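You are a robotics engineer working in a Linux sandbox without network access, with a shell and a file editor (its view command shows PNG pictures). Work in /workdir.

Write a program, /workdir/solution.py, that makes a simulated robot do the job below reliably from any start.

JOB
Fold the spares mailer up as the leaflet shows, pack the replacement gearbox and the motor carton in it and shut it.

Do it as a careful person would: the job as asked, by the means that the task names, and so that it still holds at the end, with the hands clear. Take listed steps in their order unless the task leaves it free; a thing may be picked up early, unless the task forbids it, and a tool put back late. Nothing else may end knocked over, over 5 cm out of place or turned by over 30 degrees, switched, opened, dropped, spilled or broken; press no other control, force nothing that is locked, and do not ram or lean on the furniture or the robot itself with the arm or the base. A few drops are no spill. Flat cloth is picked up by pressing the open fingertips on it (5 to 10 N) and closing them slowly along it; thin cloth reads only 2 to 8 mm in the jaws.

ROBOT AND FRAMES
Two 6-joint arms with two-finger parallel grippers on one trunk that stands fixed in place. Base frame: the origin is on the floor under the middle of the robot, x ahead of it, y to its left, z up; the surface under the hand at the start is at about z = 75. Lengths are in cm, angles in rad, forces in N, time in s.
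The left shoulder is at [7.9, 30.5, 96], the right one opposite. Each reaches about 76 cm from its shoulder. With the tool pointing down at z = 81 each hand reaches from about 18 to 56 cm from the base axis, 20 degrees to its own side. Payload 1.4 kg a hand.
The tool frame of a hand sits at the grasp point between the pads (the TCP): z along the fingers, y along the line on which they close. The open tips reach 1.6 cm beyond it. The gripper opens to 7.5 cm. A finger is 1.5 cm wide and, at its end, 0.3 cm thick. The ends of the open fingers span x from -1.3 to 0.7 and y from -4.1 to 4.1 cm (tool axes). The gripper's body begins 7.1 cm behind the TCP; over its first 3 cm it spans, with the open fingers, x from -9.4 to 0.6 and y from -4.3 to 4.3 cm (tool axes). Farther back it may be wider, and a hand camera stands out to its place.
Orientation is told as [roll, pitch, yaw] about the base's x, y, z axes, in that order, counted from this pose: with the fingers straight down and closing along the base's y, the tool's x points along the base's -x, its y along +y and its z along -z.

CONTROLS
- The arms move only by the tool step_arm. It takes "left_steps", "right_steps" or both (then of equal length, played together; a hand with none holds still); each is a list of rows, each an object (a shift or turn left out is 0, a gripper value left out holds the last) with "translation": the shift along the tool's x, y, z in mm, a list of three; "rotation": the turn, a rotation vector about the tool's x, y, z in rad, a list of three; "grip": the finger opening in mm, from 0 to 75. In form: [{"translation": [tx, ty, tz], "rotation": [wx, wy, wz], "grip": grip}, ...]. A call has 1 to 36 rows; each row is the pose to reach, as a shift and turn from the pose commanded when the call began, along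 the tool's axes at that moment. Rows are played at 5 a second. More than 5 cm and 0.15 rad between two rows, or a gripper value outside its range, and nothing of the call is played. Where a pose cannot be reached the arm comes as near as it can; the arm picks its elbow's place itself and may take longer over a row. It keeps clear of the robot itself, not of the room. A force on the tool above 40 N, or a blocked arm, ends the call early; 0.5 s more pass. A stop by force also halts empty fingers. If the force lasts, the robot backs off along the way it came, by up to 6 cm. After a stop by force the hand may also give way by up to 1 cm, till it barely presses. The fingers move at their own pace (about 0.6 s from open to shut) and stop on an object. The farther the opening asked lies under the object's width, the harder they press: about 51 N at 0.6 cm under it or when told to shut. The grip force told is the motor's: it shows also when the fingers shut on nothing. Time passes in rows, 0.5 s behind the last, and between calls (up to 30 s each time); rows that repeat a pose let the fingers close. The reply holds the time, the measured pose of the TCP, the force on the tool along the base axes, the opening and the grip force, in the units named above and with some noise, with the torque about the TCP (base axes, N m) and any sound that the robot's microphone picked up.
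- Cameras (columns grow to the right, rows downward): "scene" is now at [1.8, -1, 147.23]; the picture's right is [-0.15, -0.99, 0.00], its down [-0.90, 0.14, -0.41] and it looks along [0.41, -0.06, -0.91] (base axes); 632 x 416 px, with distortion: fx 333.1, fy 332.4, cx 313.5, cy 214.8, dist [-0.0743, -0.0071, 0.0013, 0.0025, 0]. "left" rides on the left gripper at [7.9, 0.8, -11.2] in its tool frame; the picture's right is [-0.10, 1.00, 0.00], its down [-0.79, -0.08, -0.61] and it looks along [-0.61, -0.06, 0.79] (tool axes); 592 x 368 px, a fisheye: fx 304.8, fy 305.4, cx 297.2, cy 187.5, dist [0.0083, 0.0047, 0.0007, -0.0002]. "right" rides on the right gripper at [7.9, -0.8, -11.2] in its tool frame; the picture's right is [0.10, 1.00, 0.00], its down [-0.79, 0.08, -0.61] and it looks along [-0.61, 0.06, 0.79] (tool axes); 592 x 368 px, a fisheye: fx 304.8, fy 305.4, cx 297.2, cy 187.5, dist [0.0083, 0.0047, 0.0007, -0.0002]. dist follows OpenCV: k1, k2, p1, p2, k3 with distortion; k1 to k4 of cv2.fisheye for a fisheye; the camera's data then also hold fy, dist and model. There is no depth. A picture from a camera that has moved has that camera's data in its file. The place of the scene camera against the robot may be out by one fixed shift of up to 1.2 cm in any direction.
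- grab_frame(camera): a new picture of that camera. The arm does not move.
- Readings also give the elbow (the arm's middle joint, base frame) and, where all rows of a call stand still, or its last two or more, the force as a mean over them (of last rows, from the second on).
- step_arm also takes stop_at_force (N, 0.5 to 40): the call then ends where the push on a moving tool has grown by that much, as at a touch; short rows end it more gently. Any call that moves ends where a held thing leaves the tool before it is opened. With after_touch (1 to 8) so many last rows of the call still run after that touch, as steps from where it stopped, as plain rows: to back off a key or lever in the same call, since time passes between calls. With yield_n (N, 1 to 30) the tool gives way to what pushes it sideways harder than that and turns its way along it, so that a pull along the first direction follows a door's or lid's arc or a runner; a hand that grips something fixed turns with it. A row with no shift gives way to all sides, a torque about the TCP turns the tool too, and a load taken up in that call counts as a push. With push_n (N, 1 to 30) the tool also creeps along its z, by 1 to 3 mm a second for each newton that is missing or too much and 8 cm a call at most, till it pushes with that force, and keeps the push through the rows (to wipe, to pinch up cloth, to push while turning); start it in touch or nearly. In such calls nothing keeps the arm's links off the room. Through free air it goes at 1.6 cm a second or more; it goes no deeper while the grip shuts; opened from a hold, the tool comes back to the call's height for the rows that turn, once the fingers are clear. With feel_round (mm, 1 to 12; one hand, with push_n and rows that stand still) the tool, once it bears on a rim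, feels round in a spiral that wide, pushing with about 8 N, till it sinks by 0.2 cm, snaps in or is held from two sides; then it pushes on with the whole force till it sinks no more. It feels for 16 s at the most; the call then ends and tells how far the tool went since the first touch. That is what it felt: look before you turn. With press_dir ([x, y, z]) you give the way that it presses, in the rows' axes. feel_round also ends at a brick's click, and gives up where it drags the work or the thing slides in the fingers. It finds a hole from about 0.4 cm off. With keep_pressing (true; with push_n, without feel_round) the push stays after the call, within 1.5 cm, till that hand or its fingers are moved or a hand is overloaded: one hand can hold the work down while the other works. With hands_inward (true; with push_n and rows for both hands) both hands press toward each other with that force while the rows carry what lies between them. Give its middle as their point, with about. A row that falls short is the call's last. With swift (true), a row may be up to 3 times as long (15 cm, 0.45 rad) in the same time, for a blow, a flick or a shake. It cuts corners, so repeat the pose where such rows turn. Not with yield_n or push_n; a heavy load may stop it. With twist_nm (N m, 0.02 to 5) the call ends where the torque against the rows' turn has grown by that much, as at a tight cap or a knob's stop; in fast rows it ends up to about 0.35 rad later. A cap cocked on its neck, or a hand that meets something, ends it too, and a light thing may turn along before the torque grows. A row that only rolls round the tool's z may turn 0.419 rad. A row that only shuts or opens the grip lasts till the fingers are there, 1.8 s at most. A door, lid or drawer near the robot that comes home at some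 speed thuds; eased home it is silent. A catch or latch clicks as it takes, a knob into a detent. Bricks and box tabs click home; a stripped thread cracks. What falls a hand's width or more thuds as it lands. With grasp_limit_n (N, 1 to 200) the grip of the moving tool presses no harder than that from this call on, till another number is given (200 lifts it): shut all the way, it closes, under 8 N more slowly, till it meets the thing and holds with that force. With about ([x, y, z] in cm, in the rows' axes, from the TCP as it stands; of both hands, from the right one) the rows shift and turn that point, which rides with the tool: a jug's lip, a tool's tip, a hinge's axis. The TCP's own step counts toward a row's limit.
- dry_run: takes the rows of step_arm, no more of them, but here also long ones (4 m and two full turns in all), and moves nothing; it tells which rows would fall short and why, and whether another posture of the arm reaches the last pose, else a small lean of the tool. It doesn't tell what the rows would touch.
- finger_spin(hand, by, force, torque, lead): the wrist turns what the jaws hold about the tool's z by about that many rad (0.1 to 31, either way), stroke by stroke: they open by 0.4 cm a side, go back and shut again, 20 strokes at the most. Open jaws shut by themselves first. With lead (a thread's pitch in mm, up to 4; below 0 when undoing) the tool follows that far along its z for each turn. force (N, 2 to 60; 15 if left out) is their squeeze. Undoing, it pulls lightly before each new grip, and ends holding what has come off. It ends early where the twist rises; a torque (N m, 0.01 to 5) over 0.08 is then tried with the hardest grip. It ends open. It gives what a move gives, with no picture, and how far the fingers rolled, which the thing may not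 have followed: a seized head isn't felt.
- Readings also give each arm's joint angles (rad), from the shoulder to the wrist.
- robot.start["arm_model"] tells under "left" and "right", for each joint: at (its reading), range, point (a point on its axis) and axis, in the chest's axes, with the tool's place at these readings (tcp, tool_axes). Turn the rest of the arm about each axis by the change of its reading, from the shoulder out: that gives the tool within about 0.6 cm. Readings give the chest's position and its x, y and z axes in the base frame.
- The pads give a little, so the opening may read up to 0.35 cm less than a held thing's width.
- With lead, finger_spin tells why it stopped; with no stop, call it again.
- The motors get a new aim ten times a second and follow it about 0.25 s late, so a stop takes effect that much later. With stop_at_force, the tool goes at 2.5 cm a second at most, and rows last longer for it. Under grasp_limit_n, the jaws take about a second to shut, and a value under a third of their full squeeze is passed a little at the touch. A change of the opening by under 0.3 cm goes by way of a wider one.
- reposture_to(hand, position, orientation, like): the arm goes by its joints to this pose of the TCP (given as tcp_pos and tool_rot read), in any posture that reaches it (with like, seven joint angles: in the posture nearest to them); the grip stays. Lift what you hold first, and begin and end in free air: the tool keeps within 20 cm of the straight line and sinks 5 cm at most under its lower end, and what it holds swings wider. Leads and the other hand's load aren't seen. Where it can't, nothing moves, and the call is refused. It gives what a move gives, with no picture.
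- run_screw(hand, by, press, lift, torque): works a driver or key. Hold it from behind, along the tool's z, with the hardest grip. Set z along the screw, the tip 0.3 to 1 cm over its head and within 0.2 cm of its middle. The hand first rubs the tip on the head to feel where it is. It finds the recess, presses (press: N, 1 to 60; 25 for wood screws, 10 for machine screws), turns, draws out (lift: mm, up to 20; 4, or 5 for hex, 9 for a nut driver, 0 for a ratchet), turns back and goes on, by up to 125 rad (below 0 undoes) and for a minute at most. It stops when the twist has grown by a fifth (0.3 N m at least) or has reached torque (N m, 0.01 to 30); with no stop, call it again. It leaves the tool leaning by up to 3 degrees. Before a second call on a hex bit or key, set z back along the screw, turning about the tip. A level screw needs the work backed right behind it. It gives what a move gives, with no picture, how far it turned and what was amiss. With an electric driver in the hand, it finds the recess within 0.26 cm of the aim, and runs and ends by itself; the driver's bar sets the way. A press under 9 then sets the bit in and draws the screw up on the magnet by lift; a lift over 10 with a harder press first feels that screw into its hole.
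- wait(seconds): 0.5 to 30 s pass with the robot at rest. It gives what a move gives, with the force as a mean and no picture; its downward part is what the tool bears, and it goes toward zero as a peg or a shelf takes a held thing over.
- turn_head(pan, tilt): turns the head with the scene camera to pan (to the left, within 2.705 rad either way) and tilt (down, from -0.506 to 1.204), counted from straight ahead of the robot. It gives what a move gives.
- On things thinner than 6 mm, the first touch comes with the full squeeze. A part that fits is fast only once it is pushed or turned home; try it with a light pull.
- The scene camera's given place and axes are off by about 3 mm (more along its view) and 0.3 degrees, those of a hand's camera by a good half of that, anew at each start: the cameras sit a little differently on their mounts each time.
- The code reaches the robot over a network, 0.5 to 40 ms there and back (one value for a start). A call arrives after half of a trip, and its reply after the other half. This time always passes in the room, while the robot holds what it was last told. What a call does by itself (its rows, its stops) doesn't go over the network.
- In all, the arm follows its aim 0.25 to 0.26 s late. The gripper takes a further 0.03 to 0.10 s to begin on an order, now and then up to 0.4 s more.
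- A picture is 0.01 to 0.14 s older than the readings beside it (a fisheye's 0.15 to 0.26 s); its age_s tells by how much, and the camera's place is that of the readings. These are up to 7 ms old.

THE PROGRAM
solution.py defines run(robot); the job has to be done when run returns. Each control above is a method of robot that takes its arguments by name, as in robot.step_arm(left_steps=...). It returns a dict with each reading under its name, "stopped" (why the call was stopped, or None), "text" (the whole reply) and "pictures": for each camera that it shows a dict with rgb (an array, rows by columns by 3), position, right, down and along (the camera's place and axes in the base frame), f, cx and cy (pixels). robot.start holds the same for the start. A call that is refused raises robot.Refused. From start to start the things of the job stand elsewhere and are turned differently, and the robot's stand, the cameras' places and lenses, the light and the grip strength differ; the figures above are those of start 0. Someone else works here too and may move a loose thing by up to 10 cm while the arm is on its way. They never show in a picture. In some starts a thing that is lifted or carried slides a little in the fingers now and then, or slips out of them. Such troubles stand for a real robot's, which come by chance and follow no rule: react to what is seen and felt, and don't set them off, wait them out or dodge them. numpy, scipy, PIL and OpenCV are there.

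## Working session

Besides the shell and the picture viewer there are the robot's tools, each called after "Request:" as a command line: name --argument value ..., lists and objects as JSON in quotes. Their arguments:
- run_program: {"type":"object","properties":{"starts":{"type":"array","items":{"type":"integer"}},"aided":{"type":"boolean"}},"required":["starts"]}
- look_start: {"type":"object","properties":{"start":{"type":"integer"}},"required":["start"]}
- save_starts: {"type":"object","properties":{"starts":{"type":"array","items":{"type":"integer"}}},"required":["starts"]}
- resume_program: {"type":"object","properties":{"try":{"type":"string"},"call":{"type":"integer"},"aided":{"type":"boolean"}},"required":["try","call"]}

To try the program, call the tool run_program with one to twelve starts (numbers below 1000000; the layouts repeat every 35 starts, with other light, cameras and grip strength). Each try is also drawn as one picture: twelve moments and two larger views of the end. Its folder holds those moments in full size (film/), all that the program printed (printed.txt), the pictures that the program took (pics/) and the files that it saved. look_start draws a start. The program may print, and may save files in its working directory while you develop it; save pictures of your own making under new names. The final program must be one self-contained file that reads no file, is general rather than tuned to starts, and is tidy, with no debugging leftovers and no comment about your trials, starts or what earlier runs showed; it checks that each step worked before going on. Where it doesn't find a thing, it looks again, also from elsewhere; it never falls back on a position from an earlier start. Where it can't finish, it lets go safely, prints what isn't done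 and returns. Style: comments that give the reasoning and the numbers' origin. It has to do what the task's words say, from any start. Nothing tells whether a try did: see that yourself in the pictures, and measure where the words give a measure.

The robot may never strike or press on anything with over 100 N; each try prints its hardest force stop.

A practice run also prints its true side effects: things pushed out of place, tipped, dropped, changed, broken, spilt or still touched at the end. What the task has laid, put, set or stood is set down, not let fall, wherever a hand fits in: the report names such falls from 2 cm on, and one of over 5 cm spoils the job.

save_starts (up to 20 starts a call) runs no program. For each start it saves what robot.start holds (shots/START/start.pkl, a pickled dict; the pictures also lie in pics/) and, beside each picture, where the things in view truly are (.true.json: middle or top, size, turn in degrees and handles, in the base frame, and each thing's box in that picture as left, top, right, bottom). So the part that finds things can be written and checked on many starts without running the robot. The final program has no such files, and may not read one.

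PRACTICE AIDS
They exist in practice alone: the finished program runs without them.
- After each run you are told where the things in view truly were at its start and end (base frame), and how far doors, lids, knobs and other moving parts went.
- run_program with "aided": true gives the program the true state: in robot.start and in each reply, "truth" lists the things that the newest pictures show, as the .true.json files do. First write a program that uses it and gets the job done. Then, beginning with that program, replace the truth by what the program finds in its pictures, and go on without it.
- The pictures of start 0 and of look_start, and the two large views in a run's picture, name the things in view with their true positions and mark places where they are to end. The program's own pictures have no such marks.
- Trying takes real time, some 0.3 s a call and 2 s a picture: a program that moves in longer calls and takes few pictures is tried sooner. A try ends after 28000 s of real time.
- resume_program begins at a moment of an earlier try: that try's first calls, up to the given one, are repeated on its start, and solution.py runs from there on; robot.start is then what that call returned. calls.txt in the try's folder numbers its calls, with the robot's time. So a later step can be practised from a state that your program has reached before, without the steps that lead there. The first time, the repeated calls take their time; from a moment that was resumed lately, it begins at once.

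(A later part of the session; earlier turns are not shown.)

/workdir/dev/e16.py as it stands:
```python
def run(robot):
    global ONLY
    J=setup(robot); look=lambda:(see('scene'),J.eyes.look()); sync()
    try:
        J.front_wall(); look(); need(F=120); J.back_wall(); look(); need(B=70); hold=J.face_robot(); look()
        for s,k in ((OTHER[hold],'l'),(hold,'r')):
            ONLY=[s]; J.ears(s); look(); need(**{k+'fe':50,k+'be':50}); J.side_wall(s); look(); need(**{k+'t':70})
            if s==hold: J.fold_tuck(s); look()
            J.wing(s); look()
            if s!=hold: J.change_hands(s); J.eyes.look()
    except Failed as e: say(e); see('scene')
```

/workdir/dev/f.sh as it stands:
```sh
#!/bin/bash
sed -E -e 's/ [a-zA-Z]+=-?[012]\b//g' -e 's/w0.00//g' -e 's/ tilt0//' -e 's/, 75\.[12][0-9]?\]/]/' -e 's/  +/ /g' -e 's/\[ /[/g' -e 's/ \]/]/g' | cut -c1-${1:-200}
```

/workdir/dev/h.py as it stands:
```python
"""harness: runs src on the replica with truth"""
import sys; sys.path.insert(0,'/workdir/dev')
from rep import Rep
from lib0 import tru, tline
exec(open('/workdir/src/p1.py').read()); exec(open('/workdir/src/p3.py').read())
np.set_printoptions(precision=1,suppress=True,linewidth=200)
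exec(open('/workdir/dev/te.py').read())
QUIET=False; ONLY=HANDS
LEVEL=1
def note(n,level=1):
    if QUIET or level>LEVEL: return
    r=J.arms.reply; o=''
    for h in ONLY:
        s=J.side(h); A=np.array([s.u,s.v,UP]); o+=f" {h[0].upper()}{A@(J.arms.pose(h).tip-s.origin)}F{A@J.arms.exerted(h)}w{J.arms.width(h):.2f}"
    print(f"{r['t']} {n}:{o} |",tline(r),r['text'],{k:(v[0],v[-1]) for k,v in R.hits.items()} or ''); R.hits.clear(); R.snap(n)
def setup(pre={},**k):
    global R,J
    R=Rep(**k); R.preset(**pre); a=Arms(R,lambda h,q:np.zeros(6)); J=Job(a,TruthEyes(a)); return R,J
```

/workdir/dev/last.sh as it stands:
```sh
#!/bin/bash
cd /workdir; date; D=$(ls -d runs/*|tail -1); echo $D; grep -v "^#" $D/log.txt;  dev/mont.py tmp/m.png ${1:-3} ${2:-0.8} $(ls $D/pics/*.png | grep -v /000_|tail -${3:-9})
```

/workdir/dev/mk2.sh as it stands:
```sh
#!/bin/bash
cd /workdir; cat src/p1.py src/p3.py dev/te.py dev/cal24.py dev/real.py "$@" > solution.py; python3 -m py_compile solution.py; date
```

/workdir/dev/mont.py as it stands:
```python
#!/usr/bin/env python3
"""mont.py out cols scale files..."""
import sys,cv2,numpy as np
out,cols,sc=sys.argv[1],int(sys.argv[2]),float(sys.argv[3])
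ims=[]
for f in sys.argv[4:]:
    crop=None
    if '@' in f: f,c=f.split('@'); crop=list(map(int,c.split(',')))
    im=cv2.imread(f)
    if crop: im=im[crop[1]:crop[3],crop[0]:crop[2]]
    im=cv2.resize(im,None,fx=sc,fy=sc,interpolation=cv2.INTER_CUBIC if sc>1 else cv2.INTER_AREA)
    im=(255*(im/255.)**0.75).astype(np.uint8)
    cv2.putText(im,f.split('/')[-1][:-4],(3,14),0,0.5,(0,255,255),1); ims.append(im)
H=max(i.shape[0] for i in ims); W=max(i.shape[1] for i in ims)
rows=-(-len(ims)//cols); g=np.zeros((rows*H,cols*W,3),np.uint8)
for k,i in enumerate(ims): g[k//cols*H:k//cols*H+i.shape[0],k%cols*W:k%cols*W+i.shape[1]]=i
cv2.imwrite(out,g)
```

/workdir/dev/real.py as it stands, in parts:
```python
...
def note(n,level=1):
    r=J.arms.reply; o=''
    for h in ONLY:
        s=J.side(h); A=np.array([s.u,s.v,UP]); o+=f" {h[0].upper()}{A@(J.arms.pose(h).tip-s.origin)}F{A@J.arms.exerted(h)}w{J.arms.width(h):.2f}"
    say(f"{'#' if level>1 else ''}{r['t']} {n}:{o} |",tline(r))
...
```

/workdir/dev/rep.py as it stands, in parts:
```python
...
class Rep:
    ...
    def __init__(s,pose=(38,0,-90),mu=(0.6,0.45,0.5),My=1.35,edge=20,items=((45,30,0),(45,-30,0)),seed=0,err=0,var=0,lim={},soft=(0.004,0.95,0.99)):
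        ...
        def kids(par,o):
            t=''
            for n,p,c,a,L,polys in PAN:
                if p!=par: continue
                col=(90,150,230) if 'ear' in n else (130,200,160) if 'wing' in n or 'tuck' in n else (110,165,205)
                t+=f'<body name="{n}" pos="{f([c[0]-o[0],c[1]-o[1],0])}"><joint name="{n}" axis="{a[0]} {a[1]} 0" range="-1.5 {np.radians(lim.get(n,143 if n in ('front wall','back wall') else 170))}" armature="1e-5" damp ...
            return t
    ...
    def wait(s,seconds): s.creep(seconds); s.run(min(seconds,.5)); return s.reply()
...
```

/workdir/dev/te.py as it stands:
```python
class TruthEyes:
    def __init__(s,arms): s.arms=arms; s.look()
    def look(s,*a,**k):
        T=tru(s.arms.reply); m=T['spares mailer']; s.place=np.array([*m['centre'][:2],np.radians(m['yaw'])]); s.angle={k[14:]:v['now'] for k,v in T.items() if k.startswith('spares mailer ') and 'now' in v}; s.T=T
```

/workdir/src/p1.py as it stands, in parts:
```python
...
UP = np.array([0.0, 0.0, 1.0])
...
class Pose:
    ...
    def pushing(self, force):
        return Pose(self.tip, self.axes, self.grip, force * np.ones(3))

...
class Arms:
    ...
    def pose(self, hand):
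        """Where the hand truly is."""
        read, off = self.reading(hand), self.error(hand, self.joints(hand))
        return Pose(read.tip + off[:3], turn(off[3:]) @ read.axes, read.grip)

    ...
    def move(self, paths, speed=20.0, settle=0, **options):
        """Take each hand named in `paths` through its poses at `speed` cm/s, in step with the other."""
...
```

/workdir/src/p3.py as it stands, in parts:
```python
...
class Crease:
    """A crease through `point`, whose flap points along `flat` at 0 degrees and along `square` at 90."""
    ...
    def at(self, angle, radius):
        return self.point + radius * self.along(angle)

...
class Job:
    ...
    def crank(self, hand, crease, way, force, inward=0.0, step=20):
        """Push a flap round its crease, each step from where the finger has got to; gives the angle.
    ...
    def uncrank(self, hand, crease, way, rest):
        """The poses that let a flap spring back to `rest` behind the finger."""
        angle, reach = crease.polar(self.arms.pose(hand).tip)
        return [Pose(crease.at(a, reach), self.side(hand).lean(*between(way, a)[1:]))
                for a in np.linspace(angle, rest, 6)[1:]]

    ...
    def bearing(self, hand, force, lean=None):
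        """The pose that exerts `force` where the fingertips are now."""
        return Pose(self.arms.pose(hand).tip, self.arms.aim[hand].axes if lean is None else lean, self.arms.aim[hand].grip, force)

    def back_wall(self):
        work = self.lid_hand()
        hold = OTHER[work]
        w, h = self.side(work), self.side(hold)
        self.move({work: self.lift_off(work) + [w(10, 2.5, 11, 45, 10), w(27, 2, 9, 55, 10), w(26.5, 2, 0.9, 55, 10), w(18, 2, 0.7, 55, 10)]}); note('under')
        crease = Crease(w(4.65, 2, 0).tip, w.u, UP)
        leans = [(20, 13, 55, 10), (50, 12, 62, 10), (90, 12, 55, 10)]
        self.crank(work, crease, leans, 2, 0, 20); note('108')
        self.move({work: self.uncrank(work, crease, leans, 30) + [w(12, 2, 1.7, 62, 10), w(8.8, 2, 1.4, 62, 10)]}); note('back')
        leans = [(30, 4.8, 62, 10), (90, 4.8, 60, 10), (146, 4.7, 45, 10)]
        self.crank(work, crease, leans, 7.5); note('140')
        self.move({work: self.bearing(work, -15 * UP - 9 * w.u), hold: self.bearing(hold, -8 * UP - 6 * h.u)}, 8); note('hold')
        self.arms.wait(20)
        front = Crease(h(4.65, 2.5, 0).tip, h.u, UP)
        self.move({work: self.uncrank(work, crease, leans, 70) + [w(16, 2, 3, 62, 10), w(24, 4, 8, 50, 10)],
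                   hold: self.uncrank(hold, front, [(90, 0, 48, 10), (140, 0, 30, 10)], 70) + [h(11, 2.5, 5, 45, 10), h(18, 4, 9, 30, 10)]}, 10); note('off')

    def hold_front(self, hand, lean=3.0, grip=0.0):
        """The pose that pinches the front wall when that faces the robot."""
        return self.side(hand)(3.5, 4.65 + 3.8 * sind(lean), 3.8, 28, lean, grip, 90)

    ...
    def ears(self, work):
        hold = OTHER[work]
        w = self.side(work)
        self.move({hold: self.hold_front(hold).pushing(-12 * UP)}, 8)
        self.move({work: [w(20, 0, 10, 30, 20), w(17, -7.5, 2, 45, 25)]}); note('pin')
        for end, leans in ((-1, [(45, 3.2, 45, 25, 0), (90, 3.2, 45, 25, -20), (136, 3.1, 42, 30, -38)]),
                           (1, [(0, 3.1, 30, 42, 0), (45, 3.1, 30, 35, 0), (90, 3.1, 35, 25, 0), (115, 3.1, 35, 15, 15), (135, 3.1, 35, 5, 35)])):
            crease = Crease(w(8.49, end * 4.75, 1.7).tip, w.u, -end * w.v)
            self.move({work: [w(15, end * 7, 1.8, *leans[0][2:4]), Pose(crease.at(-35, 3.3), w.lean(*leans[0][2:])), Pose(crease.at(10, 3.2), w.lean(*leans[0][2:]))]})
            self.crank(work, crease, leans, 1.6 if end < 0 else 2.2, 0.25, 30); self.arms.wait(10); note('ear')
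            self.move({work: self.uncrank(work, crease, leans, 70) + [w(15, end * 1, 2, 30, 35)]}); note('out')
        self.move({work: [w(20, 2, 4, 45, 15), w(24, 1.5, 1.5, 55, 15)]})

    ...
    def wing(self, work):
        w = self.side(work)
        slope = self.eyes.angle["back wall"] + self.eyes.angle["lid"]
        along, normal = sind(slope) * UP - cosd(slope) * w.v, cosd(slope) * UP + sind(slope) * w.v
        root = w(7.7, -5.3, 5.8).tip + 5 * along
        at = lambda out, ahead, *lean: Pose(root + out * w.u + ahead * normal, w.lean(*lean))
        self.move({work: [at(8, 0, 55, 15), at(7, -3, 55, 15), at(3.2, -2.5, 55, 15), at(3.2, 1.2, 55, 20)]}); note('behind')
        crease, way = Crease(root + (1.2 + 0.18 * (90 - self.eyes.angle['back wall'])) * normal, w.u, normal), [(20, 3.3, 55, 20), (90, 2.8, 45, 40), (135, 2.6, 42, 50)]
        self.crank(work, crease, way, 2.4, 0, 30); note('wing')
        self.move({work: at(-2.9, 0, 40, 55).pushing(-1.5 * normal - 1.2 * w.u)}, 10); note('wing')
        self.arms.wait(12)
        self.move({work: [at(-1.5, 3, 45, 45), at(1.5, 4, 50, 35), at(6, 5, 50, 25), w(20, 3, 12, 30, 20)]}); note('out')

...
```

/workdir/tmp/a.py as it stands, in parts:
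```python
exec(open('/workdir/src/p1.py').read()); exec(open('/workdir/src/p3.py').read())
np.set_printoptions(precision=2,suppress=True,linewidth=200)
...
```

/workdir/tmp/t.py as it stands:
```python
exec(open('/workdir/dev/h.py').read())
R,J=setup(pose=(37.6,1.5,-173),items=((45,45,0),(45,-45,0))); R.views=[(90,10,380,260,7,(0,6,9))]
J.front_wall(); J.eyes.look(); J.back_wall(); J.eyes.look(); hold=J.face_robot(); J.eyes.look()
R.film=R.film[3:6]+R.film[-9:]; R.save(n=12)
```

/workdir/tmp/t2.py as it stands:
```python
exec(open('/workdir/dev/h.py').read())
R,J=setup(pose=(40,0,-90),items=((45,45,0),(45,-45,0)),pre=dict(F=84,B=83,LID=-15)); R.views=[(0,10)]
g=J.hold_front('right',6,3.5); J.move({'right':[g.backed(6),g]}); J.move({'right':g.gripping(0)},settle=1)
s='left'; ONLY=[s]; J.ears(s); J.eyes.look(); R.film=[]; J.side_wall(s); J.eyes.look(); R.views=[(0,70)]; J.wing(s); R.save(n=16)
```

Request:
resume_program --try "024_start24" --call 8 --aided true

```text
start 24: the program ran to its end; ended at 328 s after 161 calls; force stops 0; side effects: spares box front is still touched; picture: runs/041_start24/film.png
truly, at the start (base frame, cm): spares mailer middle [37.6, -1.3, 75.1], turned -107.0 degrees; replacement gearbox middle [55.8, 15.9, 76.0], turned 77.0 degrees; spares mailer inside top [38.0, -1.4, 75.3], turned -107.0 degrees; motor carton middle [53.0, -25.1, 76.0], turned 6.0 degrees; spares mailer right inner wall middle [32.2, -18.7, 75.1], turned to -0.0 degrees (shut 90.0, open 0.0); spares mailer left inner wall middle [43.0, 16.2, 75.1], turned to -0.0 degrees (shut 90.0, open 0.0); clipboard middle [45.5, 71.0, 75.9], turned -84.0 degrees; spares mailer left front ear middle [33.6, 11.0, 75.1], turned to -0.0 degrees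 (shut 90.0, open 0.0); spares mailer right wall top middle [33.2, -15.7, 75.1], turned to -0.0 degrees (shut 90.0, open 0.0); spares mailer left wall top middle [42.1, 13.1, 75.1], turned to -0.0 degrees (shut 90.0, open 0.0); packing box middle [-7.0, 63.0, 79.0], turned 3.0 degrees; spares mailer left outer wall middle [41.1, 10.0, 75.1], turned to -0.0 degrees (shut 90.0, open 0.0); spares mailer right outer wall middle [34.1, -12.6, 75.1], turned to -0.0 degrees (shut 90.0, open 0.0); packing box lid middle [-7.5, 72.0, 89.0], turned to 105.0 degrees (shut 0.0, open 120.0); spares mailer right back ear middle [41.6, -13.5, 75.1], turned to 0.0 degrees (shut 90.0, open 0.0)
truly, at the end (base frame, cm): spares mailer middle [41.1, 0.6, 75.1], turned -87.0 degrees; replacement gearbox middle [57.3, 21.8, 76.0], turned 78.0 degrees; spares mailer inside top [41.5, 0.6, 75.3], turned -87.0 degrees; motor carton middle [53.0, -25.1, 76.0], turned 6.0 degrees; spares mailer front wall middle [36.4, 0.3, 78.1], turned to 87.3 degrees (shut 90.0, open 0.0); spares mailer left inner wall middle [40.7, 8.7, 78.3], turned to 98.1 degrees (shut 90.0, open 0.0); spares mailer left wall top middle [40.7, 9.1, 81.1], turned to 81.1 degrees (shut 90.0, open 0.0); spares mailer left outer wall middle [40.6, 9.4, 78.1], turned to 89.5 degrees (shut 90.0, open 0.0); spares mailer left back ear middle [44.8, 9.3, 78.6], turned to 89.2 degrees (shut 90.0, open 0.0); spares mailer back wall middle [47.1, 0.9, 77.8], turned to 63.1 degrees (shut 90.0, open 0.0); spares mailer right front ear middle [38.9, -8.1, 78.0], turned to 89.4 degrees (shut 90.0, open 0.0); spares mailer right inner wall middle [41.6, -7.5, 78.3], turned to 98.9 degrees (shut 90.0, open 0.0); spares mailer right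 wall top middle [41.6, -7.9, 81.1], turned to 80.3 degrees (shut 90.0, open 0.0); spares mailer right outer wall middle [41.7, -8.2, 78.1], turned to 89.5 degrees (shut 90.0, open 0.0); spares mailer left lid wing middle [48.8, 10.6, 84.9], turned to 27.2 degrees (shut 90.0, open 0.0); spares mailer lid middle [50.3, 1.1, 84.5], turned to 2.8 degrees (shut 90.0, open 0.0)
truly, parts that move: spares mailer right inner wall turns from 90 (shut) to 0 (open) degrees: -0 at the start, -0 to 109.4 on the way, 98.9 at the end; spares mailer left inner wall turns from 90 (shut) to 0 (open) degrees: -0 at the start, -0 to 106.7 on the way, 98.1 at the end; spares mailer left front ear turns from 90 (shut) to 0 (open) degrees: -0 at the start, -18.3 to 154.7 on the way, 89.4 at the end; spares mailer right wall top turns from 90 (shut) to 0 (open) degrees: -0 at the start, -0.1 to 88.3 on the way, 80.3 at the end; spares mailer left wall top turns from 90 (shut) to 0 (open) degrees: -0 at the start, -0 to 90.4 on the way, 81.1 at the end; spares mailer left outer wall turns from 90 (shut) to 0 (open) degrees: -0 at the start, -0 to 90.5 on the way, 89.5 at the end; spares mailer right outer wall turns from 90 (shut) to 0 (open) degrees: -0 at the start, -0 to 90.5 on the way, 89.5 at the end; packing box lid turns from 0 (shut) to 120 (open) degrees: 105 at the start, 105 to 105 on the way, 105 at the end
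```

```bash
cd /workdir && dev/last.sh 3 0.8 12 | dev/f.sh 230 | tail -n +10
```

```text
50.8 140: L[1.5 2.7 2.7]F[-11.4 -1. -11.4] R[2.4 3. -0.]F[-2. -0.6 -15.7] | M[37.4, 1.3] -174.0 F=140 LID=12 lfe=-8 rfe=-8
52.0 hold: L[1.6 2.8 2.5]F[-5.5 -0.2 -13.] R[2.4 3. -0.]F[-1.7 -0.6 -15.4] | M[37.4, 1.3] -174.0 F=141 LID=12 lfe=-13 rfe=-13
56.4 under: L[1.9 2.8 2.5]F[-5.1 -0.2 -12.6] R[18.2 1.8 0.6]F[-0.9 0.2 -0.2] | M[37.4, 1.3] -174.0 F=142 B=3 LID=23 lfe=-12 rfe=-12
61.4 108: L[1.9 2.9 2.5]F[-5. -0.2 -12.4] R[4.5 1.9 12.1]F[-1. 0.3 -0.2] | M[37.4, 1.3] -174.0 F=142 B=73 LID=33 lfe=-12 rfe=-12
63.5 back: L[2.2 2.9 2.3]F[-7. -0.5 -14.1] R[8.7 2.2 1.5]F[0.5 -0.4 -0.1] | M[37.3, 1.9] -171.0 F=144 B=26 LID=26 lfe=-16 rfe=-16
72.0 140: L[2.2 2.9 2.3]F[-6.9 -0.5 -14.] R[0.8 2.3 2.9]F[-7.5 -0.9 -10.5] | M[37.3, 1.9] -170.0 F=145 B=139 LID=-13 lfe=-18 rfe=-18 lbe=-5 rbe=-5
72.9 hold: L[2.1 2.9 2.5]F[-7.1 -0.1 -8.6] R[0.7 2.5 2.7]F[-7.7 -0.1 -13.6] | M[37.3, 1.9] -170.0 F=144 B=140 LID=-15 lfe=-18 rfe=-18 lbe=-7 rbe=-7
97.8 off: L[17.9 4.2 8.9]F[1.3 0.1 1.7] R[23.8 4.3 7.9]F[1.2 -0.1 0.8] | M[37.5, 1.8] -171.0 F=86 B=83 lfe=-7 rfe=-7 lbe=-10
103.3 pinch: L[17.6 3.5 8.9]F[1.4 0. 1.7] R[-5.2 3.6 4.]F[-0. -0.2 -0.9]w0.26 | M[37.5, 1.7] -171.0 F=84 B=82 lfe=-7 rfe=-7 lbe=-10
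106.6 turned: L[17.6 3.4 8.9]F[1.2 0. 1.4] R[5. 1.9 4.]F[-0.5 -0.1 -1.1]w0.26 | M[41.5, 0.1] -90.0 F=84 B=81 lfe=-7 rfe=-7 lbe=-10
109.7 pin: L[16.9 -7.4 2.]F[0.3 0.5 0.6] | M[41.4, 0.0] -91.0 F=86 B=81 lfe=-7 rfe=-7
127.2 ear: L[6.3 -3.1 2.3]F[-2.2 -1.4 -1.2] | M[41.4, -0.1] -91.0 F=87 B=73 lfe=-7 rfe=-7 lbe=138
129.6 out: L[15. -0.9 1.8]F[1. 0.7 1.3] | M[41.4, -0.1] -91.0 F=87 B=74 lfe=-7 rfe=-7 lbe=82
147.0 ear: L[6.1 3. 1.8]F[-1.1 1.5 -0.7] | M[41.4, -0.1] -91.0 F=87 B=74 lfe=155 rfe=-7 lbe=82
150.1 out: L[14.6 1.2 1.8]F[2.3 2.1 3.5] | M[41.4, -0.1] -91.0 F=87 B=74 lfe=92 rfe=-7 lbe=82
153.6 tilt: L[24.1 1.8 1.6]F[0.2 0.4 0.3] | M[41.5, -0.2, 76.4] -92.0 tilt6 F=87 B=74 lfe=92 rfe=-7 lbe=82 ro=3 rt=3
155.0 under: L[19.1 1.7 0.4]F[-0.8 -1. -0.4] | M[41.5, -0.2, 76.4] -92.0 tilt6 F=87 B=74 lfe=92 rfe=-7 lbe=82 ro=3 rt=3
156.8 down: L[19.1 1.6 0.4]F[-0.8 -0.9 -0.3] | M[41.6, -0.3] -92.0 F=87 B=74 lfe=92 rfe=-7 lbe=82 lo=8 lt=4 li=4
159.4 up: L[8.3 0.2 9.7]F[-1. -0. -0.3] | M[41.6, -0.3] -92.0 F=87 B=74 lfe=92 rfe=-7 lbe=90 lo=90 lt=7 li=6
168.2 close: L[8.3 0.1 2.8]F[0.3 1.3 2.3]w0.97 | M[41.6, -0.3] -92.0 F=87 B=72 lfe=89 rfe=-7 lbe=89 lo=90 lt=73 li=107
 ! 170.7 ['heard: click']
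170.7 down: L[8.4 1.3 1.5]F[1.2 0.2 -2.4]w0.98 | M[41.6, -0.3] -92.0 F=87 B=72 lfe=89 rfe=-7 lbe=89 lo=90 lt=81 li=99
172.1 slack: L[8.3 1.1 1.5]F[0.6 0.3 0.9]w0.90 | M[41.6, -0.3] -92.0 tilt1 F=87 B=72 lfe=89 rfe=-7 lbe=89 lo=90 lt=82 li=99
173.7 open: L[8.4 0.6 2.3]F[0.4 0.8 1.9]w3.49 | M[41.6, -0.3] -92.0 F=87 B=72 lfe=89 rfe=-7 lbe=89 lo=90 lt=81 li=98
175.6 off: L[17. 3. 10.1]F[-0.3 0.2 -0.3]w3.49 | M[41.6, -0.3] -92.0 F=87 B=72 lfe=89 rfe=-7 lbe=89 lo=90 lt=81 li=98
177.6 behind: L[11.3 -6.5 10.8]F[-0.1 0.9 0.5] | M[41.5, -0.3, 75.5] -92.0 tilt5 F=91 B=74 LID=10 lfe=89 rfe=-7 lbe=89 lo=90 lt=81 li=98 lw=11
182.6 wing: L[5.8 -1.1 13.1]F[-0.6 -0.4 -0.4] | M[41.5, -0.3, 75.5] -91.0 tilt5 F=91 B=74 LID=3 lfe=89 rfe=-7 lbe=90 lo=90 lt=81 li=98 lw=27
184.0 wing: L[4.7 -6.9 10.8]F[-2.5 -3.7 -2.1] | M[41.5, -0.3] -91.0 tilt1 F=88 B=74 lfe=89 rfe=-7 lbe=90 lo=90 lt=81 li=98 lw=27
198.9 out: L[19.9 3.1 11.9]F[0.9 0.2 0.8] | M[41.5, -0.3] -91.0 tilt1 F=88 B=74 lfe=89 rfe=-7 lbe=90 lo=90 lt=81 li=98 lw=27
208.4 pinch: L[3.6 5.1 3.7]F[-0.1 -0.1 0.]w0.25 | M[41.2, 0.0, 75.3] -89.0 tilt2 F=88 B=74 lfe=89 rfe=-7 lbe=90 lo=90 lt=81 li=98 lw=27
211.3 pin: R[17. -7.5 1.9]F[0.1 0.2 0.1] | M[41.2, 0.0, 75.3] -89.0 tilt2 F=88 B=74 lfe=89 rfe=-7 lbe=90 lo=90 lt=81 li=98 lw=27
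228.8 ear: R[6.2 -3. 2.1]F[-1.7 -1.7 -0.3] | M[41.2, 0.1] -88.0 F=86 B=74 lfe=89 rfe=-7 lbe=90 rbe=137 lo=90 lt=81 li=98 lw=27
231.1 out: R[15. -0.8 2.]F[-0.2 -0.5 -0.2] | M[41.2, 0.1] -88.0 F=86 B=74 lfe=89 rfe=-7 lbe=90 rbe=81 lo=90 lt=81 li=98 lw=27
248.7 ear: R[6. 2.9 1.9]F[-0.7 1.8 -0.7] | M[41.2, 0.1] -88.0 F=86 B=74 lfe=89 rfe=155 lbe=90 rbe=81 lo=90 lt=81 li=98 lw=27
251.6 out: R[14.9 1.2 1.8]F[0.7 0.4 1.6] | M[41.2, 0.1] -88.0 F=86 B=74 lfe=89 rfe=92 lbe=90 rbe=81 lo=90 lt=81 li=98 lw=27
255.1 tilt: R[24. 2. 1.6]F[-0.4 0.4 0.] | M[41.1, 0.2, 76.2] -88.0 tilt7 F=87 B=74 lfe=89 rfe=92 lbe=90 rbe=81 lo=90 lt=81 li=98 lw=27
256.4 under: R[19.1 1.6 0.5]F[-0.4 -0.1 -0.4] | M[41.1, 0.2, 76.2] -88.0 tilt7 F=87 B=74 lfe=89 rfe=92 lbe=90 rbe=81 lo=90 lt=81 li=98 lw=27
258.0 down: R[19.1 1.6 0.5]F[-0.3 -0. -0.2] | M[41.1, 0.4] -88.0 F=87 B=74 lfe=89 rfe=92 lbe=90 rbe=81 lo=90 ro=7 lt=81 rt=4 li=98 ri=4 lw=27
260.5 up: R[8.2 0.4 9.6]F[-0.4 0.3 0.2] | M[41.1, 0.4] -88.0 F=87 B=74 lfe=89 rfe=92 lbe=90 rbe=89 lo=90 ro=89 lt=81 rt=6 li=98 ri=5 lw=27
 ! 268.9 ['stopped in row 6 (right hand): the held thing left the tool; the commanded pose is now the measured one']
270.2 close: R[8.1 -0.1 2.9]F[0.8 1.6 2.1]w0.93 | M[41.1, 0.4] -88.0 F=87 B=73 lfe=89 rfe=89 lbe=89 rbe=89 lo=90 ro=90 lt=81 rt=71 li=98 ri=109 lw=27
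272.1 down: R[8. 0.1 2.6]F[0.2 -0.6 -6.9]w0.93 | M[41.1, 0.4] -88.0 F=87 B=73 lfe=89 rfe=89 lbe=89 rbe=89 lo=90 ro=90 lt=81 rt=77 li=98 ri=103 lw=27
 ! 274.1 ['heard: click']
274.1 down: R[8.1 0.6 1.8]F[1.3 1.3 -8.4]w0.95 | M[41.1, 0.4] -88.0 F=87 B=73 lfe=89 rfe=89 lbe=89 rbe=89 lo=90 ro=90 lt=81 rt=81 li=98 ri=99 lw=27
275.6 slack: R[7.9 0.4 2.1]F[-0.2 -0.7 -1.6]w0.93 | M[41.1, 0.4] -88.0 F=87 B=73 lfe=89 rfe=89 lbe=89 rbe=89 lo=90 ro=90 lt=81 rt=81 li=98 ri=99 lw=27
277.1 open: R[8.4 0.6 2.3]F[-0. 0.5 1.4]w3.54 | M[41.1, 0.4] -88.0 F=87 B=73 lfe=89 rfe=89 lbe=89 rbe=89 lo=90 ro=90 lt=81 rt=80 li=98 ri=99 lw=27
279.1 off: R[17. 3.1 10.]F[0. 0.3 -0.1]w3.54 | M[41.1, 0.4] -88.0 F=87 B=73 lfe=89 rfe=89 lbe=89 rbe=89 lo=90 ro=90 lt=81 rt=80 li=98 ri=99 lw=27
282.9 round: R[4.2 -9.4 17.]F[-0.9 -0.6 -1.2]w5.54 | M[41.1, 0.4] -88.0 F=87 B=73 lfe=89 rfe=89 lbe=89 rbe=89 lo=90 ro=90 lt=81 rt=80 li=98 ri=99 lw=27
284.2 pinch: R[4.2 -8.2 17.6]F[-1. -0.6 -1.8]w0.21 | M[41.1, 0.4] -88.0 F=87 B=70 LID=10 T=16 lfe=89 rfe=89 lbe=89 rbe=89 lo=90 ro=90 lt=81 rt=80 li=98 ri=99 lw=27
286.7 bent: R[4.3 -9.4 13.5]F[1.5 0.1 -1.7]w0.20 | M[41.1, 0.4] -88.0 F=87 B=57 T=110 lfe=89 rfe=89 lbe=89 rbe=89 lo=90 ro=90 lt=81 rt=80 li=98 ri=99 lw=27
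299.0 back: R[4.3 -8.5 16.5]F[-0.2 0.9 -0.5]w0.20 | M[41.1, 0.4] -88.0 F=87 B=63 LID=8 T=54 lfe=89 rfe=89 lbe=89 rbe=89 lo=90 ro=90 lt=81 rt=80 li=98 ri=99 lw=27
304.3 off: R[19.9 -3. 16.1]F[-0.1 0.5 0.2] | M[41.1, 0.4] -88.0 F=87 B=63 LID=3 T=54 lfe=89 rfe=89 lbe=89 rbe=89 lo=90 ro=90 lt=81 rt=80 li=98 ri=99 lw=27
306.3 behind: R[10.9 -6.3 10.6]F[0.4 0.2 0.7] | M[41.1, 0.6] -87.0 F=87 B=63 LID=3 T=54 lfe=89 rfe=89 lbe=89 rbe=89 lo=90 ro=90 lt=81 rt=80 li=98 ri=99 lw=27
312.1 wing: R[5.7 -0.3 14.]F[-1.9 -2.1 -1.] | M[41.1, 0.6] -87.0 F=87 B=63 LID=3 T=54 lfe=89 rfe=89 lbe=89 rbe=89 lo=90 ro=90 lt=81 rt=80 li=98 ri=99 lw=27
313.4 wing: R[4.4 -7.3 10.7]F[-1.1 -2.2 -1.] | M[41.1, 0.6] -87.0 F=87 B=63 LID=3 T=54 lfe=89 rfe=89 lbe=89 rbe=89 lo=90 ro=90 lt=81 rt=80 li=98 ri=99 lw=27
328.3 out: R[19.7 3. 11.9]F[1.2 0.7 1.7] | M[41.1, 0.6] -87.0 F=87 B=63 LID=3 T=54 lfe=89 rfe=89 lbe=89 rbe=89 lo=90 ro=90 lt=81 rt=80 li=98 ri=99 lw=27
```

```bash
cd /workdir && awk '{t=$1; sub("#","",t); if ((t+0>109 && t+0<130)||(t+0>177&&t+0<184)||(t+0>211&&t+0<229)) print}' runs/041*/log.txt | dev/f.sh 150; grep -B12 -m1 "ear:" runs/039*/log.txt | dev/f.sh 150
```

```text
109.7 pin: L[16.9 -7.4 2.]F[0.3 0.5 0.6] | M[41.4, 0.0] -91.0 F=86 B=81 lfe=-7 rfe=-7
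#110.9 crank -4 3.5 0.7: L[12. -5. 1.8]F[-0.3 0.8 -0.2] | M[41.4, 0.0] -91.0 F=87 B=84 lfe=-7 rfe=-7 lbe=17
#111.8 crank 16 3.2 0.8: L[11.5 -3.9 1.7]F[-1. 0.6 -0.2] | M[41.4, 0.0] -91.0 F=87 B=87 lfe=-7 rfe=-7 lbe=31
#112.8 crank 37 2.9 1.0: L[10.8 -3. 1.8]F[-0.9 0.6 0.2] | M[41.4, 0.0] -91.0 F=87 B=87 lfe=-7 rfe=-7 lbe=49
#113.7 crank 62 3.1 1.5: L[10. -2. 1.8]F[-1.5 0.5 -0.2] | M[41.4, 0.0] -91.0 F=87 B=86 lfe=-7 rfe=-7 lbe=72
#114.6 crank 96 2.9 1.0: L[8.2 -1.9 2.2]F[-1. 0.2 -0.1] | M[41.4, 0.0] -91.0 F=87 B=82 lfe=-7 rfe=-7 lbe=101
#115.8 crank 131 2.9 1.5: L[6.6 -2.6 2.1]F[-1.5 -0.6 -0.6] | M[41.4, 0.0] -91.0 F=87 B=80 lfe=-7 rfe=-7 lbe=131
#116.7 crank 143 2.8 2.5: L[6.3 -3.1 2.3]F[-2.3 -1.5 -1.3] | M[41.4, 0.0] -91.0 F=87 B=73 lfe=-7 rfe=-7 lbe=139
127.2 ear: L[6.3 -3.1 2.3]F[-2.2 -1.4 -1.2] | M[41.4, -0.1] -91.0 F=87 B=73 lfe=-7 rfe=-7 lbe=138
129.6 out: L[15. -0.9 1.8]F[1. 0.7 1.3] | M[41.4, -0.1] -91.0 F=87 B=74 lfe=-7 rfe=-7 lbe=82
177.6 behind: L[11.3 -6.5 10.8]F[-0.1 0.9 0.5] | M[41.5, -0.3, 75.5] -92.0 tilt5 F=91 B=74 LID=10 lfe=89 rfe=-7 lbe=89 lo=90 lt=81 li=98 lw=11
#177.6 crank -47 5.3 0.6: L[11.3 -6.5 10.8]F[-0.1 0.9 0.5] | M[41.5, -0.3, 75.5] -92.0 tilt5 F=91 B=74 LID=10 lfe=89 rfe=-7 lbe=89 lo=90 lt=81 li=98 l
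#178.5 crank -24 4.5 3.9: L[11.8 -4.5 11.2]F[2.4 2.6 2.3] | M[41.5, -0.3, 75.5] -91.0 tilt5 F=91 B=74 LID=10 lfe=89 rfe=-7 lbe=89 lo=90 lt=81 li=98 lw
#179.4 crank 16 3.5 1.6: L[11.1 -1.9 12.1]F[-1. 1.4 0.3] | M[41.5, -0.3, 75.5] -91.0 tilt5 F=91 B=74 LID=10 lfe=89 rfe=-7 lbe=90 lo=90 lt=81 li=98 lw=
#180.4 crank 63 3.1 -0.4: L[9.1 -0.2 12.8]F[0.8 0.3 0.5] | M[41.5, -0.3, 75.5] -91.0 tilt5 F=91 B=74 LID=10 lfe=89 rfe=-7 lbe=90 lo=90 lt=81 li=98 lw=
#181.5 crank 99 2.8 -0.1: L[7.2 -0.3 13.]F[0.1 -0. 0.4] | M[41.5, -0.3, 75.5] -91.0 tilt5 F=91 B=74 LID=3 lfe=89 rfe=-7 lbe=90 lo=90 lt=81 li=98 lw=27
#182.6 crank 133 2.8 0.8: L[5.8 -1.1 13.1]F[-0.6 -0.4 -0.4] | M[41.5, -0.3, 75.5] -91.0 tilt5 F=91 B=74 LID=3 lfe=89 rfe=-7 lbe=90 lo=90 lt=81 li=98 l
182.6 wing: L[5.8 -1.1 13.1]F[-0.6 -0.4 -0.4] | M[41.5, -0.3, 75.5] -91.0 tilt5 F=91 B=74 LID=3 lfe=89 rfe=-7 lbe=90 lo=90 lt=81 li=98 lw=27
211.3 pin: R[17. -7.5 1.9]F[0.1 0.2 0.1] | M[41.2, 0.0, 75.3] -89.0 tilt2 F=88 B=74 lfe=89 rfe=-7 lbe=90 lo=90 lt=81 li=98 lw=27
#212.6 crank -5 3.7 0.1: R[12.1 -5.1 1.8]F[-1.2 0.2 -0.3] | M[41.2, 0.1] -88.0 tilt1 F=88 B=74 lfe=89 rfe=-7 lbe=90 rbe=19 lo=90 lt=81 li=98 lw=27
#213.6 crank 11 3.3 0.5: R[11.7 -4.1 1.7]F[-2.2 0.1 -0.9] | M[41.2, 0.1] -88.0 F=86 B=74 lfe=89 rfe=-7 lbe=90 rbe=32 lo=90 lt=81 li=98 lw=27
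#214.5 crank 31 3.0 1.1: R[11. -3.2 1.8]F[-0.7 0.9 -0.2] | M[41.2, 0.1] -88.0 F=86 B=74 lfe=89 rfe=-7 lbe=90 rbe=47 lo=90 lt=81 li=98 lw=27
#215.4 crank 56 3.0 1.3: R[10.2 -2.2 1.8]F[-1.2 0.5 0.2] | M[41.2, 0.1] -88.0 F=86 B=74 lfe=89 rfe=-7 lbe=90 rbe=67 lo=90 lt=81 li=98 lw=27
#216.4 crank 85 3.0 2.1: R[8.7 -1.8 2.]F[-2.2 -0.3 -1.] | M[41.2, 0.1] -88.0 F=86 B=74 lfe=89 rfe=-7 lbe=90 rbe=91 lo=90 lt=81 li=98 lw=27
#217.3 crank 121 3.0 2.0: R[6.9 -2.2 2.1]F[-1.7 -1.1 -0.2] | M[41.2, 0.1] -88.0 F=86 B=74 lfe=89 rfe=-7 lbe=90 rbe=120 lo=90 lt=81 li=98 lw=27
#218.2 crank 142 2.9 2.1: R[6.2 -2.9 2.1]F[-1.4 -1.6 0.] | M[41.2, 0.1] -88.0 F=86 B=74 lfe=89 rfe=-7 lbe=90 rbe=137 lo=90 lt=81 li=98 lw=27
228.8 ear: R[6.2 -3. 2.1]F[-1.7 -1.7 -0.3] | M[41.2, 0.1] -88.0 F=86 B=74 lfe=89 rfe=-7 lbe=90 rbe=137 lo=90 lt=81 li=98 lw=27
77.5 hold: L[2.2 2.9 2.3]F[-5.6 -0.2 -11.8] R[2.2 2.3 2.]F[-7.7 -0.3 -14.6] | M[37.4, 1.2] -174.0 F=143 B=137 LID=-24 lfe=-12 rfe=-12 lbe=-4 rbe=-4
104.2 off: L[18. 4.1 8.8]F[1.1 -0. 1.2] R[23.9 4.2 7.8]F[1.6 0.5 1.1] | M[37.5, 1.3] -174.0 F=86 B=80 LID=-4 lbe=-4
109.7 pinch: L[17.9 4.2 8.8]F[1.4 -0. 1.5] R[-5.1 3.6 3.9]F[0.1 -0.1 -0.3]w0.26 | M[37.5, 1.1] -174.0 F=84 B=78 LID=-4
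113.1 turned: L[17.9 4.2 8.8]F[1.3 -0. 1.4] R[4.6 1.6 3.9]F[-0.2 -0.2 -0.9]w0.26 | M[41.3, 0.0] -90.0 F=84 B=78 LID=-4
116.3 pin: L[16.9 -7.4 2.2]F[-0.3 -0. -0.1] | M[41.3, 0.0] -90.0 F=90 B=78 LID=-4
#117.5 crank -5 3.4 1.7: L[11.9 -5. 2.]F[0.4 1.7 0.6] | M[41.2, -0.2] -90.0 F=90 B=83 LID=-4 lbe=17
#118.4 crank 30 3.0 1.3: L[11.1 -3.2 1.7]F[0.3 1.7 0.9] | M[41.2, -0.2] -90.0 F=90 B=87 LID=-4 lbe=42
#119.4 crank 58 2.9 0.9: L[10. -2.2 1.8]F[-0.9 0.4 0.2] | M[41.2, -0.2] -90.0 F=90 B=87 LID=-4 lbe=67
#120.3 crank 86 2.8 0.7: L[8.7 -1.9 1.8]F[-0.7 0.2 -0.] | M[41.2, -0.2] -90.0 F=90 B=85 LID=-4 lbe=91
#121.2 crank 112 2.9 0.5: L[7.4 -2. 1.6]F[-0.4 -0.3 0.7] | M[41.2, -0.2] -90.0 F=90 B=78 LID=-4 lbe=113
#122.2 crank 129 2.7 3.1: L[6.8 -2.6 1.7]F[-2.5 -1.8 -1.7] | M[41.2, -0.2] -90.0 F=90 B=72 LID=-4 lbe=128
#123.1 crank 148 2.6 2.8: L[6.3 -3.3 2.4]F[-2.2 -1.9 -0.6] | M[41.2, -0.2] -90.0 F=90 B=60 LID=-4 lbe=136
133.6 ear: L[6.2 -3.3 2.5]F[-2.2 -1.9 -0.6] | M[41.2, -0.2] -90.0 F=90 B=60 LID=-4 lbe=136
```

View /workdir/tmp/m.png

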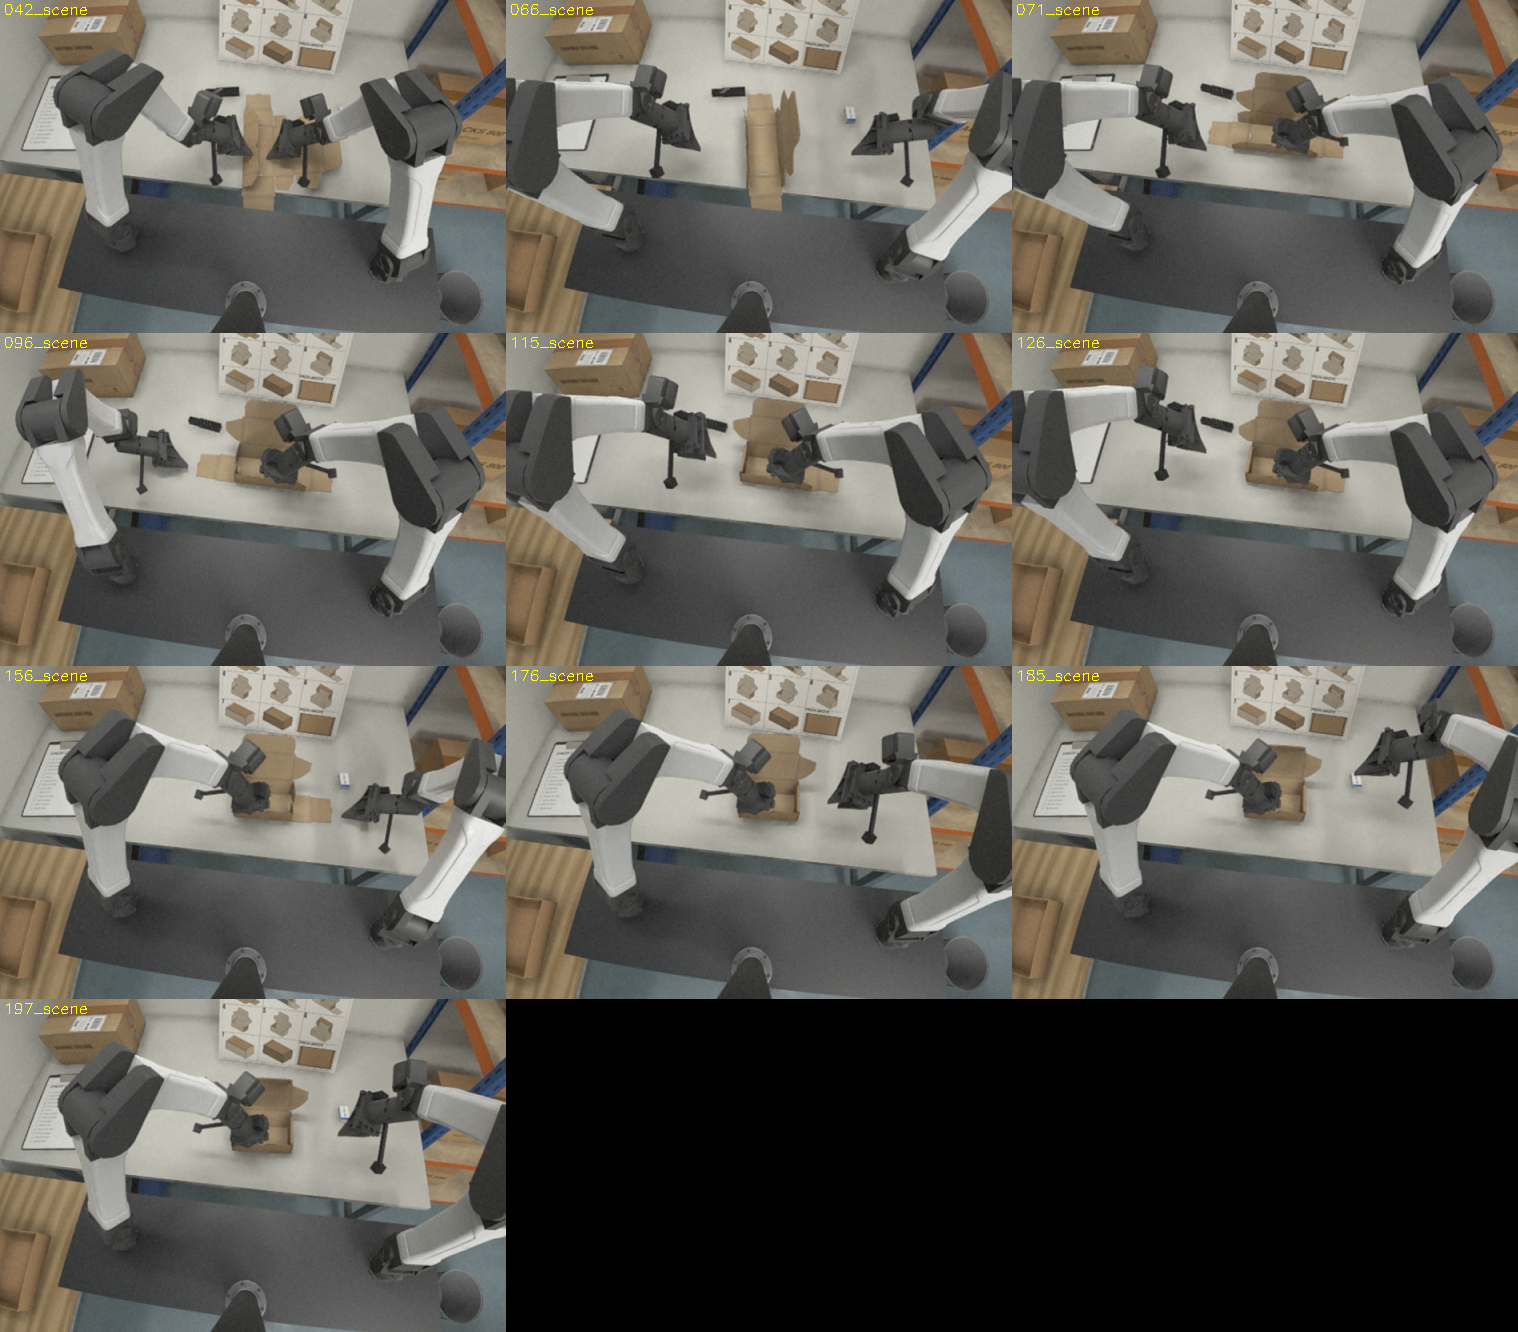

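```bash
cd /workdir
sed -i 's/frictionloss="{0.05\*L\/100}"/frictionloss="{0.075*L\/100}"/; s/143 if n in/170 if n in/' dev/rep.py && python3 - <<'E'
s=open('src/p3.py').read()
a=s.index("        leans = [(30, 4.8, 62, 10), (90, 4.8, 60, 10), (146"); b=s.index("    def hold_front")
s=s[:a]+'''        leans = [(30, 4.8, 62, 10), (90, 4.8, 60, 10), (112, 4.8, 55, 10), (152, 4.7, 42, 10)]
        self.crank(work, crease, leans[:3], 7.5); note('110')
        front = Crease(h(4.65, 2.5, 0).tip, h.u, UP)
        back = self.uncrank(hold, front, [(100, 0, 58, 10), (140, 0, 48, 10)], 100)
        self.move({hold: [pose.pushing(-3 * h.u) for pose in back], work: self.bearing(work, -5 * w.u - 3.5 * UP)}, 8); note('F back')
        self.crank(work, crease, leans, 11, 0.1); note('150')
        self.move({work: self.bearing(work, -16 * UP - 7 * w.u)}, 8); note('hold')
        self.arms.wait(20); note('hold')
        self.move({work: self.uncrank(work, crease, leans, 70) + [w(16, 2, 3, 62, 10), w(24, 4, 8, 50, 10)],
                   hold: back[-1:] * 5 + [h(11, 2.5, 5, 55, 10), h(18, 4, 9, 30, 10)]}, 10); note('off')

'''+s[b:]
s=s.replace("        self.move({work: [w(20, 2, 4, 45, 15), w(24, 1.5, 1.5, 55, 15)]})","""        self.move({work: [w(17, -6, 8, 55, 15), w(15, -11, 10, 55, 15), w(10.5, -11, 10, 55, 15)]})
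        self.move({work: w(10.5, -4.5, 10.5, 55, 15)}, 8); note('nudge')
        self.move({work: [w(11, -8.5, 10, 55, 15), w(16, -8.5, 9, 55, 15)]}, 8); note('nudged')
        self.move({work: w(24, 1.5, 1.5, 55, 15)})""")
s=s.replace("self.move({work: at(-2.9, 0, 40, 55).pushing(-1.5 * normal - 1.2 * w.u)}, 10)","self.move({work: at(-2.7, 1, 40, 55).pushing(-1 * normal - 1.2 * w.u)}, 10)")
open('src/p3.py','w').write(s)
E
python3 tmp/t.py | dev/f.sh | tail -12; python3 tmp/t2.py | dev/f.sh | grep -E "nudg|wing|out"
```

```text
31.7 hold: L[1.2 2.8 2.4]F[-4.9 -0.2 -13.] R[2.2 2.4 0.4]F[-1.7 -0.3 -16.5] | M[37.56, 1.28] -172.6 F=148 LID=17 lfe=-5 rfe=-5 
35.7 under: L[1.4 2.8 2.4]F[-4. -0. -12.6] R[18.2 2.2 0.4]F[-0.8 -0.7 0.2] | M[37.5, 1.16] -172.8 F=149 B=3 LID=24 lfe=-6 rfe=-6 
39.7 108: L[1.3 2.9 2.3]F[-3.4 0. -12.1] R[4.5 2. 12.2]F[-2.5 -0.1 -1.4] | M[37.43, 0.97] -173.9 F=149 B=68 LID=44 lfe=-6 rfe=-6 
41.7 back: L[1.5 3. 2.2]F[-4. -0. -12.4] R[9. 2.1 1.5]F[-2.2 -1.1 -0.9] | M[37.39, 1.22] -172.7 F=150 B=25 LID=35 lfe=-7 rfe=-7 
46.5 110: L[1.5 3. 2.2]F[-3.9 -0.1 -12.4] R[3.1 2.1 4.2]F[-6. 0.1 -2.2] | M[37.31, 1.06] -173.6 F=150 B=116 LID=22 lfe=-6 rfe=-6 
48.7 F back: L[3.6 2.7 4.1]F[-1.3 -0.5 0.9] R[3. 2.1 4.3]F[-4.5 0. -3.6] | M[37.29, 1.64] -174.3 F=114 B=110 LID=26 
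58.3 150: L[3.7 2.6 4.2]F[-2.9 -0.3 -1.] R[0.3 2. 2.7]F[-6.1 -0.3 -15.4] | M[37.24, 2.23] -174.4 F=119 B=145 LID=-17 lbe=-4 rbe=-4 
58.9 hold: L[3.7 2.6 4.2]F[-2.9 -0.3 -1.] R[0.3 2. 2.7]F[-6.5 0.1 -16.2] | M[37.24, 2.24] -174.4 F=119 B=145 LID=-17 lbe=-4 rbe=-4 
59.4 hold: L[3.7 2.6 4.2]F[-2.9 -0.3 -1.] R[0.3 2. 2.7]F[-6.6 0.1 -16.1] | M[37.24, 2.24] -174.4 F=119 B=145 LID=-17 lbe=-4 rbe=-4 
63.4 off: L[17.7 4.1 8.9]F[2.3 0.2 2.3] R[23.7 4. 7.9]F[1.7 0.7 1.] | M[37.64, 0.55] -171.3 F=91 B=89 
68.4 pinch: L[18.6 3.7 8.9]F[1.7 0.2 1.7] R[-5.1 3.7 3.9]F[-0. -0.5 -0.7]w0.24 | M[37.65, 0.65] -171.3 F=84 B=87 
71.6 turned: L[18.7 3.6 8.9]F[1.4 0.2 1.5] R[3.8 1.7 3.9]F[-0.3 0.4 -0.3]w0.22 | M[41.7, 0.17] -90.4 F=83 B=86 
15.8 out: L[14.9 -0.8 1.8]F[1. 0. 1.] | M[39.88, -0.08] -91.5 F=88 B=81 LID=-16 lbe=84 
25.3 out: L[14.8 1.2 1.8]F[1.7 0.8 2.5] | M[39.89, -0.15] -91.2 F=88 B=81 LID=-16 lfe=95 lbe=81 
28.9 nudge: L[10.7 -4.9 10.7]F[-1.2 -0.1 -1.] | M[39.86, -0.14, 75.43] -91.1 tilt4 F=91 B=94 LID=-9 lfe=94 lbe=80 lw=8 
30.7 nudged: L[16. -8.6 9.]F[0.3 0.6 0.5] | M[39.91, -0.16] -91.3 F=88 B=81 LID=-15 lfe=93 lbe=80 
55.5 wing: L[6. -3.7 12.7]F[-3.1 -2.1 -1.3] | M[40.21, -0.17] -92.1 F=87 B=89 LID=-15 lfe=88 lbe=88 lo=89 lt=89 li=89 lw=120 
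56.3 wing: L[4.6 -6.5 11.7]F[-2.5 -4.1 -3.2] | M[40.19, -0.18] -91.9 F=87 B=81 LID=-22 lfe=88 lbe=88 lo=88 lt=89 li=89 lw=144 
59.0 out: L[19.7 2.8 12.1]F[1.4 0.7 0.9] | M[40.11, -0.15] -91.4 F=87 B=81 LID=-16 lfe=88 lbe=88 lo=88 lt=89 li=89 lw=90 
```

```bash
cd /workdir && cat > dev/f.sh <<'E'
#!/usr/bin/env python3
import sys,re
last={}
for l in sys.stdin:
    l=l.rstrip()
    if '|' in l:
        a,b=l.split('|',1)
        def ch(m):
            k,v=m.group(1),float(m.group(2))
            if abs(v-last.get(k,0))<2: return ''
            last[k]=v; return m.group(0)
        for k in list(last):
            if k not in 'MLR' and f' {k}=' not in b and abs(last[k])>=3: b+=f' {k}=0'
        b=re.sub(r' (\w+)=(-?\d+)',ch,b)
        m=re.search(r'M\[(.*?)\] (\S+)',b)
        if m:
            v=[float(x) for x in m.group(1).split(',')[:2]]+[float(m.group(2))/5]
            if max(abs(x-y) for x,y in zip(v,last.get('M',[0,0,0])))<0.35: b=b.replace(m.group(0),'')
            else: last['M']=v; b=b.replace(m.group(0),f'M {v[0]:.1f} {v[1]:.1f} {v[2]*5:.0f}')
        def hd(m):
            v=[float(x) for x in m.group(2).split()]+[float(x)/4 for x in m.group(3).split()]+[float(m.group(4))*3]; k=m.group(1)
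            if max(abs(x-y) for x,y in zip(v,last.get(k,[99]*7)))<0.3: return ''
            last[k]=v; return f" {k} {' '.join(m.group(2).split())} F {' '.join(f'{4*x:.0f}' for x in v[3:6])}"+(f' w{m.group(4)}' if v[6]>.1 else '')
        a=re.sub(r' ([LR])\[(.*?)\]F\[(.*?)\]w(-?[\d.]+)',hd,a)
        l=re.sub(' +',' ',(a+'|'+b).replace(' tilt0','').replace(' tilt1 ',' ').replace('-0 ','0 '))
    print(l[:int(sys.argv[1]) if len(sys.argv)>1 else 230])
E
dev/mk2.sh dev/e16.py
```

```text
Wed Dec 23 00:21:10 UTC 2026
```

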